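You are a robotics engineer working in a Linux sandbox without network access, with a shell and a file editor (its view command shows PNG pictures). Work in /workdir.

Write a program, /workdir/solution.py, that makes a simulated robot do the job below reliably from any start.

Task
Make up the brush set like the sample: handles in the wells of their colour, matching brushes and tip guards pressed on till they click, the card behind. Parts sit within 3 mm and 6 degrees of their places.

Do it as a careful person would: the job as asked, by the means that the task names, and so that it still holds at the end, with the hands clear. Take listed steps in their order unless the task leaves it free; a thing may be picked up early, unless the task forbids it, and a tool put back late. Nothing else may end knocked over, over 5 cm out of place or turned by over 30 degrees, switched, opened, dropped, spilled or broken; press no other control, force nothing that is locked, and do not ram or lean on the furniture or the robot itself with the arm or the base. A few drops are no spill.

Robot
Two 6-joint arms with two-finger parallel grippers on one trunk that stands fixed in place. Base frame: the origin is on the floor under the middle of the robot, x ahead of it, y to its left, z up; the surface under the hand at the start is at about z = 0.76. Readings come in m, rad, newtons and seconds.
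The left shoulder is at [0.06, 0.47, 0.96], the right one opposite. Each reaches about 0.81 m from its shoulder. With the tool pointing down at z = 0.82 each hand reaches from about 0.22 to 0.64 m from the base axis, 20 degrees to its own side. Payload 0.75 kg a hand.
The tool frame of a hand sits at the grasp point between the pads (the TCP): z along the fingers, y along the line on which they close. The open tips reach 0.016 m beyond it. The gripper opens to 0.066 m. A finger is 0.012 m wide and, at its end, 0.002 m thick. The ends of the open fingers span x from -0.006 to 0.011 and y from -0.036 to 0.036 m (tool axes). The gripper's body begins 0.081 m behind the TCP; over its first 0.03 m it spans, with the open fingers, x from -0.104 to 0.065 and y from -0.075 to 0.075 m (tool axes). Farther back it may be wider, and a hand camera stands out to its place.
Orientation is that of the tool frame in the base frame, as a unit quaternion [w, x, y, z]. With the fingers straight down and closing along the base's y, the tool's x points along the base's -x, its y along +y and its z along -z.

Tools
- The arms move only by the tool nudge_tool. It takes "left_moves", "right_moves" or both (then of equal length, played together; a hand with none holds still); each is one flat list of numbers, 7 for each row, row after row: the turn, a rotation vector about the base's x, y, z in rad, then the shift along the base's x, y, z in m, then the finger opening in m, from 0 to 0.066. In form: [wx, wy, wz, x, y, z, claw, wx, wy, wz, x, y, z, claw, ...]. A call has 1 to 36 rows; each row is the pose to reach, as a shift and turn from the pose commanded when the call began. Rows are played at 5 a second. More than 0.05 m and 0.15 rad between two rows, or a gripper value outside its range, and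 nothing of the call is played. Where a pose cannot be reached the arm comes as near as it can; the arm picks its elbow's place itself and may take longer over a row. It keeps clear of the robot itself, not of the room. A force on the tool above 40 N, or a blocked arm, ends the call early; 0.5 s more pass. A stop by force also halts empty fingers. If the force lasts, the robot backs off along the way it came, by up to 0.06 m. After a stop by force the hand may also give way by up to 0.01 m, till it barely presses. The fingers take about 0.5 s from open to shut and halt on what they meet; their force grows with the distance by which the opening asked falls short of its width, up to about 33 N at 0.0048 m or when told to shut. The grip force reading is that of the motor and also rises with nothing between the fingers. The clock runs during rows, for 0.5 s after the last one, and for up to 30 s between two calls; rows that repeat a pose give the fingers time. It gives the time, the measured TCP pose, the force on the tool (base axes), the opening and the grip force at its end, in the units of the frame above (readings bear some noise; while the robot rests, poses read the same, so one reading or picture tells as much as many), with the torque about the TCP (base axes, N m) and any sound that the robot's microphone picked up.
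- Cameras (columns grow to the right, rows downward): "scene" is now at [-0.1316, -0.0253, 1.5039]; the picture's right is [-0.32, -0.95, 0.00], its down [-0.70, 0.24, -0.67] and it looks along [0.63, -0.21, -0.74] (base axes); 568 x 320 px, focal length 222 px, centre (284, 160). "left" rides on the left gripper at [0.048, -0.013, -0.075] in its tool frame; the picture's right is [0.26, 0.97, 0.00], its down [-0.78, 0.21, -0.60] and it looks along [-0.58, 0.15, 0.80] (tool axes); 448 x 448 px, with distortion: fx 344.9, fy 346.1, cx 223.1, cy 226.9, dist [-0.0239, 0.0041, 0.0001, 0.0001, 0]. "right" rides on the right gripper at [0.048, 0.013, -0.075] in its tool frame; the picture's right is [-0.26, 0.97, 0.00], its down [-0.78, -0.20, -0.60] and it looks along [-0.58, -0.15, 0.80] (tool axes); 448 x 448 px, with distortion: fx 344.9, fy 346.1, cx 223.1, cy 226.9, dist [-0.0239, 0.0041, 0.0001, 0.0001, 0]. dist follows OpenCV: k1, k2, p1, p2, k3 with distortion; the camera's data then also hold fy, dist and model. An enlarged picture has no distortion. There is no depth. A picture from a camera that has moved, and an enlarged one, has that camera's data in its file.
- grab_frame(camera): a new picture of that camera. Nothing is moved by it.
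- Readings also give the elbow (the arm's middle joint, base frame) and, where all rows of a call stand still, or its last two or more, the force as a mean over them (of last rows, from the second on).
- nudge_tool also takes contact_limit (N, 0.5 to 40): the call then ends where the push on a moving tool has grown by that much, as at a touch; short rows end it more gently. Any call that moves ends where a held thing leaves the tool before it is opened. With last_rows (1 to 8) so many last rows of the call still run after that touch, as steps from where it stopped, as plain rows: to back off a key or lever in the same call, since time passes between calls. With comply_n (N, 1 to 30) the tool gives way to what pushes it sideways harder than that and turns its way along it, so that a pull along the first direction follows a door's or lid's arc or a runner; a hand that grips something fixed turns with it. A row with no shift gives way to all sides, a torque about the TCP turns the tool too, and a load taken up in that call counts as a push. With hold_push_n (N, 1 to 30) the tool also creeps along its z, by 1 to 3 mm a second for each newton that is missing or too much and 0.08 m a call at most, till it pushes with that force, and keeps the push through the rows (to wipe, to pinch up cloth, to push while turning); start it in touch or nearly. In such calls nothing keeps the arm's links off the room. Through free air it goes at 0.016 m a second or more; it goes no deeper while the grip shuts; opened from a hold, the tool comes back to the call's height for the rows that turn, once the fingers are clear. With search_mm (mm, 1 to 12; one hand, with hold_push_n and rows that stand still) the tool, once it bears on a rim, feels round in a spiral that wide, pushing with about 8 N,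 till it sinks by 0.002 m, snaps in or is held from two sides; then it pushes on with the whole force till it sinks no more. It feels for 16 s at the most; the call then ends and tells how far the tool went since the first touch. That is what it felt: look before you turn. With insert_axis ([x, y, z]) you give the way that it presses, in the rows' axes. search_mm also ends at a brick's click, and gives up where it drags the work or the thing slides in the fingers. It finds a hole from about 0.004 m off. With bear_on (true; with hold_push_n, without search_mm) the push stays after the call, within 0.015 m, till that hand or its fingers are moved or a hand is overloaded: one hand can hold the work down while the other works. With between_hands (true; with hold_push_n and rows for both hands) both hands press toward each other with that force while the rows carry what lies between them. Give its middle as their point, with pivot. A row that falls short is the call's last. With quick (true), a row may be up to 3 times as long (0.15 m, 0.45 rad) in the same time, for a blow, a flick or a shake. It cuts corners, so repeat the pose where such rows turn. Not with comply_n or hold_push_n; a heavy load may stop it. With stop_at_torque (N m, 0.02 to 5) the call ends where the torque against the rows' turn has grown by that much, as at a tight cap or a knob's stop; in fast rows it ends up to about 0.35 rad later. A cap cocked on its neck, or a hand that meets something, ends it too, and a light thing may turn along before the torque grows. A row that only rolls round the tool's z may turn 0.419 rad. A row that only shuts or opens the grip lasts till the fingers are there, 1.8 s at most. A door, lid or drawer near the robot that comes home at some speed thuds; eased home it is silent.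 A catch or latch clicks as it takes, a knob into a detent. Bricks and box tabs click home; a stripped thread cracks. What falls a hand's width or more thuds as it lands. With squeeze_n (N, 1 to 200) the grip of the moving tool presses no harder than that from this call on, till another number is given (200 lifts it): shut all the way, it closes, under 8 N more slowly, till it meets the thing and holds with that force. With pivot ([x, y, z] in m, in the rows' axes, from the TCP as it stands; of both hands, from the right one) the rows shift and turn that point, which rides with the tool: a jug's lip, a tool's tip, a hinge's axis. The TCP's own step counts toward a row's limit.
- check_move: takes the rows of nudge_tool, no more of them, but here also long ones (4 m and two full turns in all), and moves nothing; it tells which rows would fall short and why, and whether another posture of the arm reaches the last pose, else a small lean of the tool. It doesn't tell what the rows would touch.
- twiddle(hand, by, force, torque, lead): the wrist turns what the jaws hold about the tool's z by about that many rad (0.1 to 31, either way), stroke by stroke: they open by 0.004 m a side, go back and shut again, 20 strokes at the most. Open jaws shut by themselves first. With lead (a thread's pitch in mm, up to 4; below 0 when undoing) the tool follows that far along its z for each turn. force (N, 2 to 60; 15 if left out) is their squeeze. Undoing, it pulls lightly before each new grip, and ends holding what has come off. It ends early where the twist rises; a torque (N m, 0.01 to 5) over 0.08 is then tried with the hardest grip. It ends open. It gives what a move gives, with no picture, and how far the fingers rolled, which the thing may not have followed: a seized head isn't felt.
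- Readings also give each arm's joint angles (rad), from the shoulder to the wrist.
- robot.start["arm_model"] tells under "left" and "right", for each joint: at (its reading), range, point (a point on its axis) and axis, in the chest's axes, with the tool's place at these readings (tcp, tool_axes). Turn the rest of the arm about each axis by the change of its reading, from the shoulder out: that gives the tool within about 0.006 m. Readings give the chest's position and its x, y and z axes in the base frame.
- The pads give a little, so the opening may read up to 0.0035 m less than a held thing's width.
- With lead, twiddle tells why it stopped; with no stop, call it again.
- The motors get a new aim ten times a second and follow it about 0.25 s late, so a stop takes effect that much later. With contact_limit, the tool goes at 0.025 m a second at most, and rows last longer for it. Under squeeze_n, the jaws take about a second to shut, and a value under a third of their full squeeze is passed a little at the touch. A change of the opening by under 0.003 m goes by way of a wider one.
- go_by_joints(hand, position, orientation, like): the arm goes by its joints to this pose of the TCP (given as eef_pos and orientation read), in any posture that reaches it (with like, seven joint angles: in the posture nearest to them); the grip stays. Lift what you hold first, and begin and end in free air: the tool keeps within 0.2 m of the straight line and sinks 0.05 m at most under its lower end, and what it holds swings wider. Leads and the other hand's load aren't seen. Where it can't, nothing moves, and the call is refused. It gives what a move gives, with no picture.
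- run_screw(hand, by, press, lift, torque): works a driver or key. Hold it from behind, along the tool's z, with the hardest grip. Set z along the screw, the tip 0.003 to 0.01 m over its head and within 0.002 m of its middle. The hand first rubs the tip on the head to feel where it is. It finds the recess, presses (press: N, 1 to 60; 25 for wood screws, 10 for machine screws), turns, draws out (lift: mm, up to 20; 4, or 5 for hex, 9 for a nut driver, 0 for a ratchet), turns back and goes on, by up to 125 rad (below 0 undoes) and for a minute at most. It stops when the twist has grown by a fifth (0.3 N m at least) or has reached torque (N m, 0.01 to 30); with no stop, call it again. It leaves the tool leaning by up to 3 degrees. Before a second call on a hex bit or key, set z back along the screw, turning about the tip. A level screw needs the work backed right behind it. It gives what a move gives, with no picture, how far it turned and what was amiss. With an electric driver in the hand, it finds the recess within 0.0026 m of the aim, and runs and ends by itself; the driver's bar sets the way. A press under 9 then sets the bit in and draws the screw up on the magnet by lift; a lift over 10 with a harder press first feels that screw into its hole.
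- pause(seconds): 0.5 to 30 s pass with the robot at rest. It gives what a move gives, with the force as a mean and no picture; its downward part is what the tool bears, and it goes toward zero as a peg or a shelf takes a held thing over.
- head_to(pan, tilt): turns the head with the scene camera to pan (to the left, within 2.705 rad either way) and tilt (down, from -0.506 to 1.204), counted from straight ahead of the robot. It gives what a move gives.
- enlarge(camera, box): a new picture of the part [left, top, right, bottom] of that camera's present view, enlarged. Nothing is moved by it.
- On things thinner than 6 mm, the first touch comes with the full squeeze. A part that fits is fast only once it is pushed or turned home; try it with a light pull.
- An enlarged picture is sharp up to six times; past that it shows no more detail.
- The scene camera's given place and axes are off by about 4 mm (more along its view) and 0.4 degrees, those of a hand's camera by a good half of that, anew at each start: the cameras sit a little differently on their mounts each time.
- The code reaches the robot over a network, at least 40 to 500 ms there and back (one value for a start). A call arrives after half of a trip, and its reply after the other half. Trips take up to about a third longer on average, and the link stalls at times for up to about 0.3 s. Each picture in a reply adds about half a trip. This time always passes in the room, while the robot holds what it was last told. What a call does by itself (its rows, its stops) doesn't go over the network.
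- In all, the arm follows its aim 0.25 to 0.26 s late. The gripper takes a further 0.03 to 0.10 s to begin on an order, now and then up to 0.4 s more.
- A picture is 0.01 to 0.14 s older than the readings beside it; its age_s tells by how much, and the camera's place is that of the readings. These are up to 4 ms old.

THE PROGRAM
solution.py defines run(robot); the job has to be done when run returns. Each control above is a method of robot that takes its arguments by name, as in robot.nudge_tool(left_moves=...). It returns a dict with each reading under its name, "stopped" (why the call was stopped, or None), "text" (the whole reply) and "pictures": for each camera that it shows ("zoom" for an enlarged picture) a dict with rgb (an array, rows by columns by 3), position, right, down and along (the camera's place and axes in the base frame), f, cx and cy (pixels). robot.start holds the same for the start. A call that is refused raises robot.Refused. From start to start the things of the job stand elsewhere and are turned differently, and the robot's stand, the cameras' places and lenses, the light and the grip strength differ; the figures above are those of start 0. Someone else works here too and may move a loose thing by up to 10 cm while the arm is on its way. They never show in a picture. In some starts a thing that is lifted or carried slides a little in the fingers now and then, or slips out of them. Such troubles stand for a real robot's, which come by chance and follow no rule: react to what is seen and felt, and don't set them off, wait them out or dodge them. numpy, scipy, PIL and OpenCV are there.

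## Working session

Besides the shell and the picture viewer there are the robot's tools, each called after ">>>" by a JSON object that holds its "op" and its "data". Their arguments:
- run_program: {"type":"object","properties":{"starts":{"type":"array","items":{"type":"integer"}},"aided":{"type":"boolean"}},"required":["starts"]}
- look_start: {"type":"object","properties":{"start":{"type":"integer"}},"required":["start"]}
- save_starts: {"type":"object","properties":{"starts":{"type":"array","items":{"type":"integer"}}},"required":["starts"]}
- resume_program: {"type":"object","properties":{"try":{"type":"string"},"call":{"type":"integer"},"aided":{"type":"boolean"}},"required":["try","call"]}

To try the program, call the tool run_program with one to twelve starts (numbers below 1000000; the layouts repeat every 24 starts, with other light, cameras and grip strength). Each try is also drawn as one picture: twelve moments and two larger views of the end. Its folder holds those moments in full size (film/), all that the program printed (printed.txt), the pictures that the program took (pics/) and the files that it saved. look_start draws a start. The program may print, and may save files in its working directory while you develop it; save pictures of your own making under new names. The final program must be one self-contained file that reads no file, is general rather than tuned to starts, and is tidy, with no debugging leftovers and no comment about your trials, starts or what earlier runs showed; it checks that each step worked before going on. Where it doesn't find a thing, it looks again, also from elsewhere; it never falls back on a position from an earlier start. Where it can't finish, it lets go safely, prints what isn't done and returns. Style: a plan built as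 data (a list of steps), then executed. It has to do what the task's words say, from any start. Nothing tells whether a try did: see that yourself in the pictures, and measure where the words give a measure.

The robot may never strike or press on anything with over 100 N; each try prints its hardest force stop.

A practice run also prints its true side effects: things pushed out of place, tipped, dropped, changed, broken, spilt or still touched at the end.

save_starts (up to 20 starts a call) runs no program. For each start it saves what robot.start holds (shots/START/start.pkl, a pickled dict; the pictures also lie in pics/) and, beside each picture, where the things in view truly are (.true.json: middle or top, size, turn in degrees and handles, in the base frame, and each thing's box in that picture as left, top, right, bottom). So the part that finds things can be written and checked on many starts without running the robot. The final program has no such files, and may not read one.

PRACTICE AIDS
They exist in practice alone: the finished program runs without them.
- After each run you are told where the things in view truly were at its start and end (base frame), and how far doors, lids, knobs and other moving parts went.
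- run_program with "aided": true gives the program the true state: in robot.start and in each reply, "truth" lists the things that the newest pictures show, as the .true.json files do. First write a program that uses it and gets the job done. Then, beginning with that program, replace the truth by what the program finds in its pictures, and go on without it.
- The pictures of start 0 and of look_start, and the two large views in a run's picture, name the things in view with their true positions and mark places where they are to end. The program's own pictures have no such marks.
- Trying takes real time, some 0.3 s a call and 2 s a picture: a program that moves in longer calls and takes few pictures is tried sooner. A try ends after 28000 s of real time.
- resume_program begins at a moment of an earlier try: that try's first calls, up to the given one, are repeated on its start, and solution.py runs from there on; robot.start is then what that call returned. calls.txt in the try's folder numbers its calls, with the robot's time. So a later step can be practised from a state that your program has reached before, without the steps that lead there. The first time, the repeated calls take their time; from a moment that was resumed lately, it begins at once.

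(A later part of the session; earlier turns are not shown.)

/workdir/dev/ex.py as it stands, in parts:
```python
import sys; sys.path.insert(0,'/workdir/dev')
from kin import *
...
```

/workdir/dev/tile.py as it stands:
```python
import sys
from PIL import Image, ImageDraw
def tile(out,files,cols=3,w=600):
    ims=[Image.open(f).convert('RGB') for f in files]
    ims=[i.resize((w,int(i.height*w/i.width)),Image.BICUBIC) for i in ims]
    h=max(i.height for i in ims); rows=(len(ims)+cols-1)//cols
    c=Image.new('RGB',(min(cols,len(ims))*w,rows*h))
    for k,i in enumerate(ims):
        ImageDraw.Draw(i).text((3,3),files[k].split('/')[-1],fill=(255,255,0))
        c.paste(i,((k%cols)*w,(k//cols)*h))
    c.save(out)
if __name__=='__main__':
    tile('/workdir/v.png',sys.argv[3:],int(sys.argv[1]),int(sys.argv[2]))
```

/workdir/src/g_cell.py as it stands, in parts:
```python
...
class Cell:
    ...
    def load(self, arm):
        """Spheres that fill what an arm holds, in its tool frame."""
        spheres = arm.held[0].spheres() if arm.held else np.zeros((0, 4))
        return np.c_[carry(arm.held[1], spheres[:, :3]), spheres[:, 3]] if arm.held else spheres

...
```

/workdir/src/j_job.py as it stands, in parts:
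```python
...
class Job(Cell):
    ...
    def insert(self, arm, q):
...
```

>>> {"op": "resume_program", "data": {"try": "012_start5", "call": 141, "aided": true}}

```text
start 5: the program ran to its end; ended at 558 s after 236 calls; force stops 0; side effects: bs guard green is still touched; picture: runs/013_start5/film.png
truly, at the start (base frame, m): empty brush stand middle [0.421, -0.129, 0.778], turned -170.0 degrees; red handle middle [0.467, 0.075, 0.809], turned -82.0 degrees; yellow handle middle [0.452, 0.182, 0.809], turned -82.0 degrees; green handle middle [0.474, 0.022, 0.809], turned -82.0 degrees; blue handle middle [0.459, 0.129, 0.809], turned -82.0 degrees; header card middle [0.511, -0.381, 0.826], turned -89.0 degrees; thin nylon brush middle [0.401, -0.355, 0.837], turned -89.0 degrees; red tip guard middle [0.38, 0.009, 0.777], turned -82.0 degrees; slim nylon brush middle [0.402, -0.463, 0.837], turned -89.0 degrees; yellow tip guard middle [0.365, 0.116, 0.777], turned -82.0 degrees; medium nylon brush middle [0.401, -0.301, 0.837], turned -89.0 degrees; green tip guard middle [0.376, 0.175, 0.777], turned 27.0 degrees; thick nylon brush middle [0.402, -0.409, 0.837], turned -89.0 degrees; blue tip guard middle [0.373, 0.062, 0.777], turned -82.0 degrees; handle board middle [0.418, 0.096, 0.77], turned -82.0 degrees; brush board middle [0.452, -0.382, 0.772], turned -89.0 degrees
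truly, at the end (base frame, m): empty brush stand middle [0.421, -0.129, 0.778], turned -170.0 degrees; red handle middle [0.49, -0.104, 0.808], turned -120.0 degrees; yellow handle middle [0.442, -0.113, 0.808], turned -151.0 degrees; green handle middle [0.395, -0.122, 0.808], turned -50.0 degrees; blue handle middle [0.348, -0.131, 0.808], turned -161.0 degrees; header card middle [0.515, -0.379, 0.826], turned -90.0 degrees; slim nylon brush middle [0.442, -0.113, 0.901], turned -18.0 degrees; yellow tip guard middle [0.442, -0.113, 0.968], turned -110.0 degrees; medium nylon brush middle [0.395, -0.122, 0.901], turned -19.0 degrees; green tip guard middle [0.39, -0.123, 0.996], turned 8.0 degrees; thick nylon brush middle [0.348, -0.131, 0.901], turned -48.0 degrees; blue tip guard middle [0.354, -0.127, 0.967], turned -90.0 degrees; handle board middle [0.413, 0.097, 0.77], turned -81.0 degrees; bench drawer middle [0.408, -0.07, 0.669], slid to 0.0 (shut 0.0, open 0.25); half-bald tube brush middle [0.61, 0.015, 0.768], turned -90.0 degrees; brush board middle [0.455, -0.379, 0.772], turned -90.0 degrees
truly, parts that move: bench drawer slides from 0 (shut) to 250 (open) mm: 0 at the start, 0 to 0 on the way, 0 at the end
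 Setback(f"the {part.name} is not where it was")
core.Setback: the green handle is not where it was
```

```bash
cd /workdir; cat > dev/lg.sh <<'E'
#!/bin/bash
# lg.sh RUN FROMPATTERN EXCLUDE
sed -n "/$2/,\$p" /workdir/runs/$1/log.txt | grep -v "^ *File\|^    \|view \|settle\|CHECK${3:+\\|$3}" | sed 's/  */ /g; s/err \[\([^,]*,[^,]*,[^,]*\),[^]]*\]/e[\1]/' | cut -c1-150
E
chmod +x dev/lg.sh; dev/lg.sh 013_start5 "plan .* brush" " at \|shut\| up \|eased\|sight\|held" | sed '/plan .* guard/,$d'; dev/lg.sh 013_start5 "plan .* guard" "eased"; grep "second view" runs/013_start5/log.txt
```

```text
 218.9 #141 plan blue brush right 1.451 [0.5,0.5,2.7,0.7,-1.0,-0.0]
 247.3 #157 over e[0.1,0.1,-2.1] w12.5 F [0.8,0.9,2.7] off [0.0,0.1,1.3]
 249.1 #159 enter e[-0.2,0.5,-2.3] w12.5 F [0.7,1.8,2.9] off [-0.2,0.5,-7.8]
 250.3 #160 > nudge_tool None heard: snap
 250.3 #160 down e[-1.1,1.1,0.4] w12.7 F [-0.9,-1.0,6.2] off [-1.1,1.0,-13.6]
 251.3 #161 press 5 e[-0.7,0.5,0.2] w12.5 F [0.2,0.6,11.4] off [-0.5,0.7,-13.8]
 252.3 #162 press 9 e[-0.5,-0.3,0.1] w12.5 F [0.1,0.5,14.8] off [-0.5,-0.1,-13.9]
 253.3 #163 press 13 e[-0.2,-0.8,-0.4] w12.7 F [0.9,-0.5,19.1] off [-0.3,-0.6,-14.4]
 254.3 #164 press 17 e[-0.3,-1.4,-0.5] w12.7 F [0.5,0.0,23.0] off [-0.4,-1.2,-14.5]
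 259.9 #169 fitted blue brush [-0.6,-0.4,0.4,0.7,0.1,120.3]
 259.9 #169 plan yellow brush right 1.649 [-0.4,0.5,2.6,-1.0,-1.0,0.1]
 293.5 #186 over e[-0.2,0.7,-0.2] w12.7 F [1.2,0.3,2.7] off [-0.1,0.6,3.3]
 295.0 #188 enter e[0.3,1.6,3.6] w12.7 F [-0.1,-1.0,5.2] off [0.4,1.7,-1.9]
 300.5 #194 over e[0.1,0.0,0.0] w12.7 F [1.3,0.1,2.1] off [0.1,-0.0,3.5]
 302.1 #196 enter e[0.0,0.1,0.2] w12.7 F [0.4,-0.6,1.9] off [0.0,-0.1,-5.3]
 303.1 #197 enter e[0.0,0.1,-0.1] w12.7 F [1.5,1.0,2.5] off [0.0,-0.0,-8.7]
 304.1 #198 down e[0.3,0.3,1.4] w12.7 F [1.8,-0.5,3.6] off [0.3,0.4,-12.6]
 305.3 #199 > nudge_tool None heard: snap
 305.3 #199 press 5 e[-0.6,-0.1,-0.2] w12.7 F [-0.2,0.0,11.3] off [-0.5,-0.1,-14.2]
 310.4 #204 fitted yellow brush [-0.3,0.0,-1.1,-0.9,0.5,140.3]
 310.4 #204 plan red brush right 3.049 [0.2,0.3,2.6,-0.4,-0.8,0.1]
 342.5 #221 over e[0.5,-0.6,0.9] w12.7 F [1.8,0.4,2.9] off [0.6,-0.6,4.4]
 344.1 #223 enter e[1.0,0.1,0.5] w12.7 F [1.2,-0.3,2.5] off [1.2,0.0,-5.0]
 345.1 #224 enter e[0.5,0.1,0.3] w12.7 F [0.5,-0.6,2.6] off [0.6,-0.0,-8.2]
 346.1 #225 down e[0.9,-0.0,1.6] w12.7 F [2.4,0.3,3.5] off [1.1,-0.1,-12.4]
 347.3 #226 > nudge_tool None heard: snap
 347.3 #226 press 5 e[0.5,-0.8,0.1] w12.7 F [2.0,-0.5,11.8] off [0.6,-0.9,-13.9]
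 352.3 #231 fitted red brush [-0.4,-0.7,0.1,-0.7,0.9,110.0]
 352.3 #231 plan green brush right 4.489 [0.3,0.5,2.6,-0.5,-1.0,0.0]
 378.9 #247 over e[0.3,-0.1,-0.1] w12.3 F [1.3,-0.2,1.9] off [0.5,-0.2,3.4]
 380.5 #249 enter e[0.2,-0.2,-0.2] w12.3 F [1.9,0.9,1.6] off [0.4,-0.3,-5.7]
 381.7 #250 down e[0.9,0.5,1.9] w12.3 F [0.5,-0.4,3.9] off [1.1,0.4,-12.1]
 382.8 #251 > nudge_tool None heard: snap
 382.8 #251 press 5 e[0.6,-0.3,0.8] w12.3 F [2.9,1.3,12.8] off [0.8,-0.4,-13.2]
 387.6 #256 fitted green brush [0.4,-0.4,0.1,-0.5,0.2,39.7]
 387.6 #256 plan blue guard right 0.2897 [1.0,0.8,1.3,0.0,0.5,-0.0]
 397.0 #258 sight blue guard [0.3614,0.0662,0.7704] [-11.6,4.2,1.4,-0.9,0.7,-0.1]
 400.2 #261 sight blue guard [0.3613,0.0659,0.7708] [-0.1,-0.2,0.4,-0.2,0.2,0.0]
 401.6 #262 at e[-1.4,-2.1,0.0] w30.4 F [-4.8,-7.3,1.9] 
 403.1 #263 shut e[-0.3,-1.7,0.4] w11.0 F [-3.7,-6.9,0.4] 
 404.5 #264 up e[-1.5,-2.0,-4.4] w11.0 F [0.4,-0.5,-2.8] 
 404.5 #265 held blue guard [-0.9,-0.4,-0.3,0.0,-1.4,0.0] 0.011
 408.7 #267 held blue guard [0.0,-0.0,0.3,-0.1,-0.2,0.0] 0.011
 408.7 #267 sight blue handle [0.3458,-0.1258,0.7677] [1.3,0.6,0.1,-0.0,0.0,-0.0]
 408.7 #267 sight blue brush [0.3456,-0.1260,0.8331] [-0.6,-0.4,-0.6,0.4,-1.2,0.0]
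 416.3 #271 over e[0.4,0.3,-0.5] w11.0 F [-0.9,-1.5,1.4] off [0.3,0.3,3.0]
 422.7 #276 enter e[2.1,2.2,5.3] w11.0 F [1.4,2.6,8.5] off [2.3,2.5,1.3]
 424.1 #279 held blue guard [0.2,-0.1,0.4,-0.0,0.0,0.0] 0.011
 426.1 #280 over e[-0.3,0.4,0.8] w11.0 F [-0.6,1.3,3.0] off [-0.3,0.5,4.3]
 427.9 #284 enter e[2.0,2.0,5.2] w11.0 F [0.8,1.3,7.6] off [2.2,2.3,1.3]
 429.3 #287 held blue guard [-0.4,0.2,-0.3,-0.1,-0.3,0.0] 0.011
 431.3 #288 over e[-0.1,0.2,0.3] w11.0 F [0.4,0.6,2.9] off [0.7,1.2,3.8]
 433.1 #292 enter e[0.0,0.6,1.6] w11.0 F [0.5,1.2,3.8] off [0.8,1.6,-2.5]
 434.3 #293 enter e[0.5,0.5,0.8] w11.0 F [0.3,1.1,3.4] off [1.3,1.6,-6.2]
 435.3 #294 press 3 e[0.6,0.4,-0.2] w11.0 F [1.9,3.3,6.8] off [1.3,1.6,-7.2]
 436.3 #295 press 6 e[0.7,0.3,-0.3] w11.0 F [0.2,0.8,9.8] off [1.5,1.4,-7.3]
 437.3 #296 press 9 e[1.0,0.1,-0.5] w11.0 F [0.0,1.0,12.9] off [1.8,1.2,-7.5]
 438.3 #297 press 13 e[2.2,-0.9,-0.6] w11.0 F [1.4,0.9,17.8] off [3.0,0.2,-7.6]
 439.3 #298 press 17 e[1.6,-1.2,-0.8] w11.0 F [-0.7,0.0,21.8] off [2.3,-0.2,-7.8]
 444.7 #303 sight blue guard [0.3487,-0.1237,0.9607] [-0.8,0.7,0.2,-0.4,-0.1,-0.0]
 444.7 #303 fitted blue guard [1.8,1.4,1.0,0.3,0.4,70.0]
 444.7 #303 plan yellow guard right 0.3513 [1.1,1.0,1.0,-0.0,0.6,0.1]
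 455.0 #306 sight yellow guard [0.3533,0.1196,0.7706] [-11.7,3.6,1.6,-0.8,0.6,-0.2]
 458.2 #309 sight yellow guard [0.3532,0.1195,0.7707] [-0.1,-0.1,0.1,-0.1,0.0,0.0]
 459.8 #310 at e[-0.9,-1.2,1.1] w30.0 F [-4.9,-10.4,1.4] 
 461.2 #311 shut e[-0.6,0.8,1.1] w11.0 F [0.3,-1.5,1.3] 
 462.6 #312 up e[-0.9,-2.6,-5.6] w11.0 F [0.1,1.3,-3.9] 
 462.6 #313 held yellow guard [-1.2,1.4,-0.6,-0.0,-1.4,-0.1] 0.011
 467.6 #315 held yellow guard [0.5,-0.5,0.9,0.1,-0.0,-0.1] 0.0112
 467.6 #315 sight yellow handle [0.4384,-0.1086,0.7680] [-1.3,-0.7,-0.4,0.1,0.0,-0.0]
 467.6 #315 sight yellow brush [0.4380,-0.1087,0.8339] [-0.1,-0.1,-0.1,0.1,-0.1,0.0]
 471.9 #317 over e[0.2,0.7,1.0] w11.2 F [0.6,0.6,2.9] off [0.2,0.7,4.5]
 478.3 #322 enter e[0.1,1.0,0.7] w11.2 F [1.1,0.9,2.8] off [0.2,1.0,-3.2]
 479.3 #323 enter e[-0.2,0.9,1.3] w11.2 F [0.7,0.9,3.3] off [-0.0,0.9,-5.7]
 480.3 #324 > nudge_tool None heard: snap
 480.3 #324 press 3 e[-0.4,1.2,0.2] w11.2 F [1.1,1.4,7.4] off [-0.3,1.2,-6.8]
 485.1 #329 sight yellow guard [0.4369,-0.1088,0.9618] [-0.6,-1.2,0.5,0.1,0.7,-0.0]
 485.1 #329 fitted yellow guard [-0.4,-0.3,1.8,0.1,0.3,40.3]
 485.1 #329 plan red guard right 0.7278 [1.1,0.8,1.3,-0.3,0.8,0.9]
 494.7 #332 sight red guard [0.3702,0.0136,0.7700] [-9.8,4.6,1.0,-0.3,0.6,0.0]
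 497.9 #335 sight red guard [0.3699,0.0139,0.7707] [-0.3,0.2,0.7,0.0,0.3,-0.0]
 499.5 #336 at e[-0.5,0.1,1.1] w30.2 F [-4.5,-8.7,1.4] 
 500.9 #337 shut e[-0.1,1.0,1.3] w11.2 F [-3.1,-4.8,2.1] 
 502.3 #338 up e[-1.7,-1.6,-4.5] w11.2 F [-0.9,0.0,-4.5] 
 502.3 #339 held red guard [-0.5,0.8,-0.6,-0.1,-0.2,0.0] 0.0112
 507.4 #341 held red guard [0.1,0.1,0.6,0.1,-0.1,-0.0] 0.0112
 507.4 #341 sight red handle [0.4859,-0.0991,0.7682] [-1.0,-0.8,-0.3,0.0,-0.1,0.0]
 507.4 #341 sight red brush [0.4855,-0.0991,0.8340] [-0.2,-0.3,-0.1,0.3,-0.3,-0.0]
 513.1 #344 over e[0.1,-0.1,1.4] w11.2 F [1.6,1.0,3.3] off [0.2,0.0,4.9]
 519.5 #349 enter e[-0.1,-0.0,1.1] w11.2 F [1.0,1.0,2.7] off [-0.0,0.1,-2.9]
 520.5 #350 > nudge_tool None heard: snap
 520.5 #350 enter e[-0.0,0.2,0.8] w11.2 F [2.2,1.5,4.0] off [0.0,0.3,-6.2]
 521.5 #351 press 3 e[0.1,0.2,0.4] w11.2 F [3.4,1.8,9.3] off [0.2,0.4,-6.6]
 522.5 #352 press 6 e[-0.1,-0.2,0.3] w11.2 F [-3.3,-3.3,9.8] off [0.0,-0.1,-6.7]
 523.5 #353 press 9 e[-0.1,0.3,0.4] w11.2 F [2.3,1.3,14.5] off [-0.0,0.4,-6.6]
 524.5 #354 press 13 e[-0.7,0.4,0.2] w11.2 F [-1.0,-2.1,16.3] off [-0.7,0.5,-6.8]
 525.5 #355 press 17 e[-1.4,1.0,0.0] w11.2 F [-0.9,-0.2,21.6] off [-1.5,1.1,-7.0]
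 530.9 #360 sight red guard [0.4848,-0.0994,0.9615] [-0.2,-1.7,0.2,0.2,0.3,0.0]
 530.9 #360 fitted red guard [-0.3,-1.0,1.3,0.1,0.1,50.1]
 530.9 #360 plan green guard left 4.32 [0.6,0.5,2.4,-0.7,-0.6,0.3]
 540.2 #363 sight green guard [0.3650,0.1814,0.7672] [-11.0,6.4,-1.8,0.1,-0.1,-0.0]
 547.1 #368 sight green guard [0.3651,0.1819,0.7678] [0.1,0.6,0.5,0.1,0.0,-0.1]
 548.5 #369 at e[0.5,0.6,0.2] w30.0 F [-3.3,2.7,5.5] 
 550.3 #370 shut e[1.7,-0.4,0.2] w11.6 F [-0.3,1.2,2.8] 
 551.9 #371 up e[0.4,-0.3,-0.3] w11.6 F [3.2,-2.4,-6.1] 
 551.9 #372 held green guard [-0.8,0.6,-0.7,-0.0,-0.1,-0.0] 0.0116
 557.2 #374 held green guard [0.1,0.6,0.3,-0.2,-0.2,0.3] 0.0116
 557.2 #374 Traceback (most recent call last):
core.Setback: the green handle is not where it was

 421.0 #274 second view [5.3,0.1,-3.0]
 426.1 #282 second view [4.8,3.1,-3.4]
 431.3 #290 second view [5.8,2.2,-3.3]
 476.7 #320 second view [1.3,1.5,-0.8]
 517.9 #347 second view [1.3,-0.0,-4.9]
```

```bash
cd /workdir; python3 - <<'E'
import sys; sys.path.insert(0,'/workdir/dev')
from ex3 import *
import glob
from tile import tile
L=[(f,pickle.load(open(f,'rb'))[2]) for f in sorted(glob.glob('runs/013_start5/raw/*.pkl'))]
idx=[i for i,(f,l) in enumerate(L) if l=='tip']
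print([(L[i][0][-7:-4]) for i in idx],len(L))
fs=[]
for i in (idx[0],idx[3]): fs+=[L[k][0].replace('raw','fits').replace('pkl','jpg') for k in(i-3,i-1,i)]
fs+=[L[k][0].replace('raw','fits').replace('pkl','jpg') for k in(idx[0]-5,idx[4]-3,len(L)-4)]
tile('v.png',fs,3,520)
E
```

```text
['051', '057', '063', '074', '085'] 94
```

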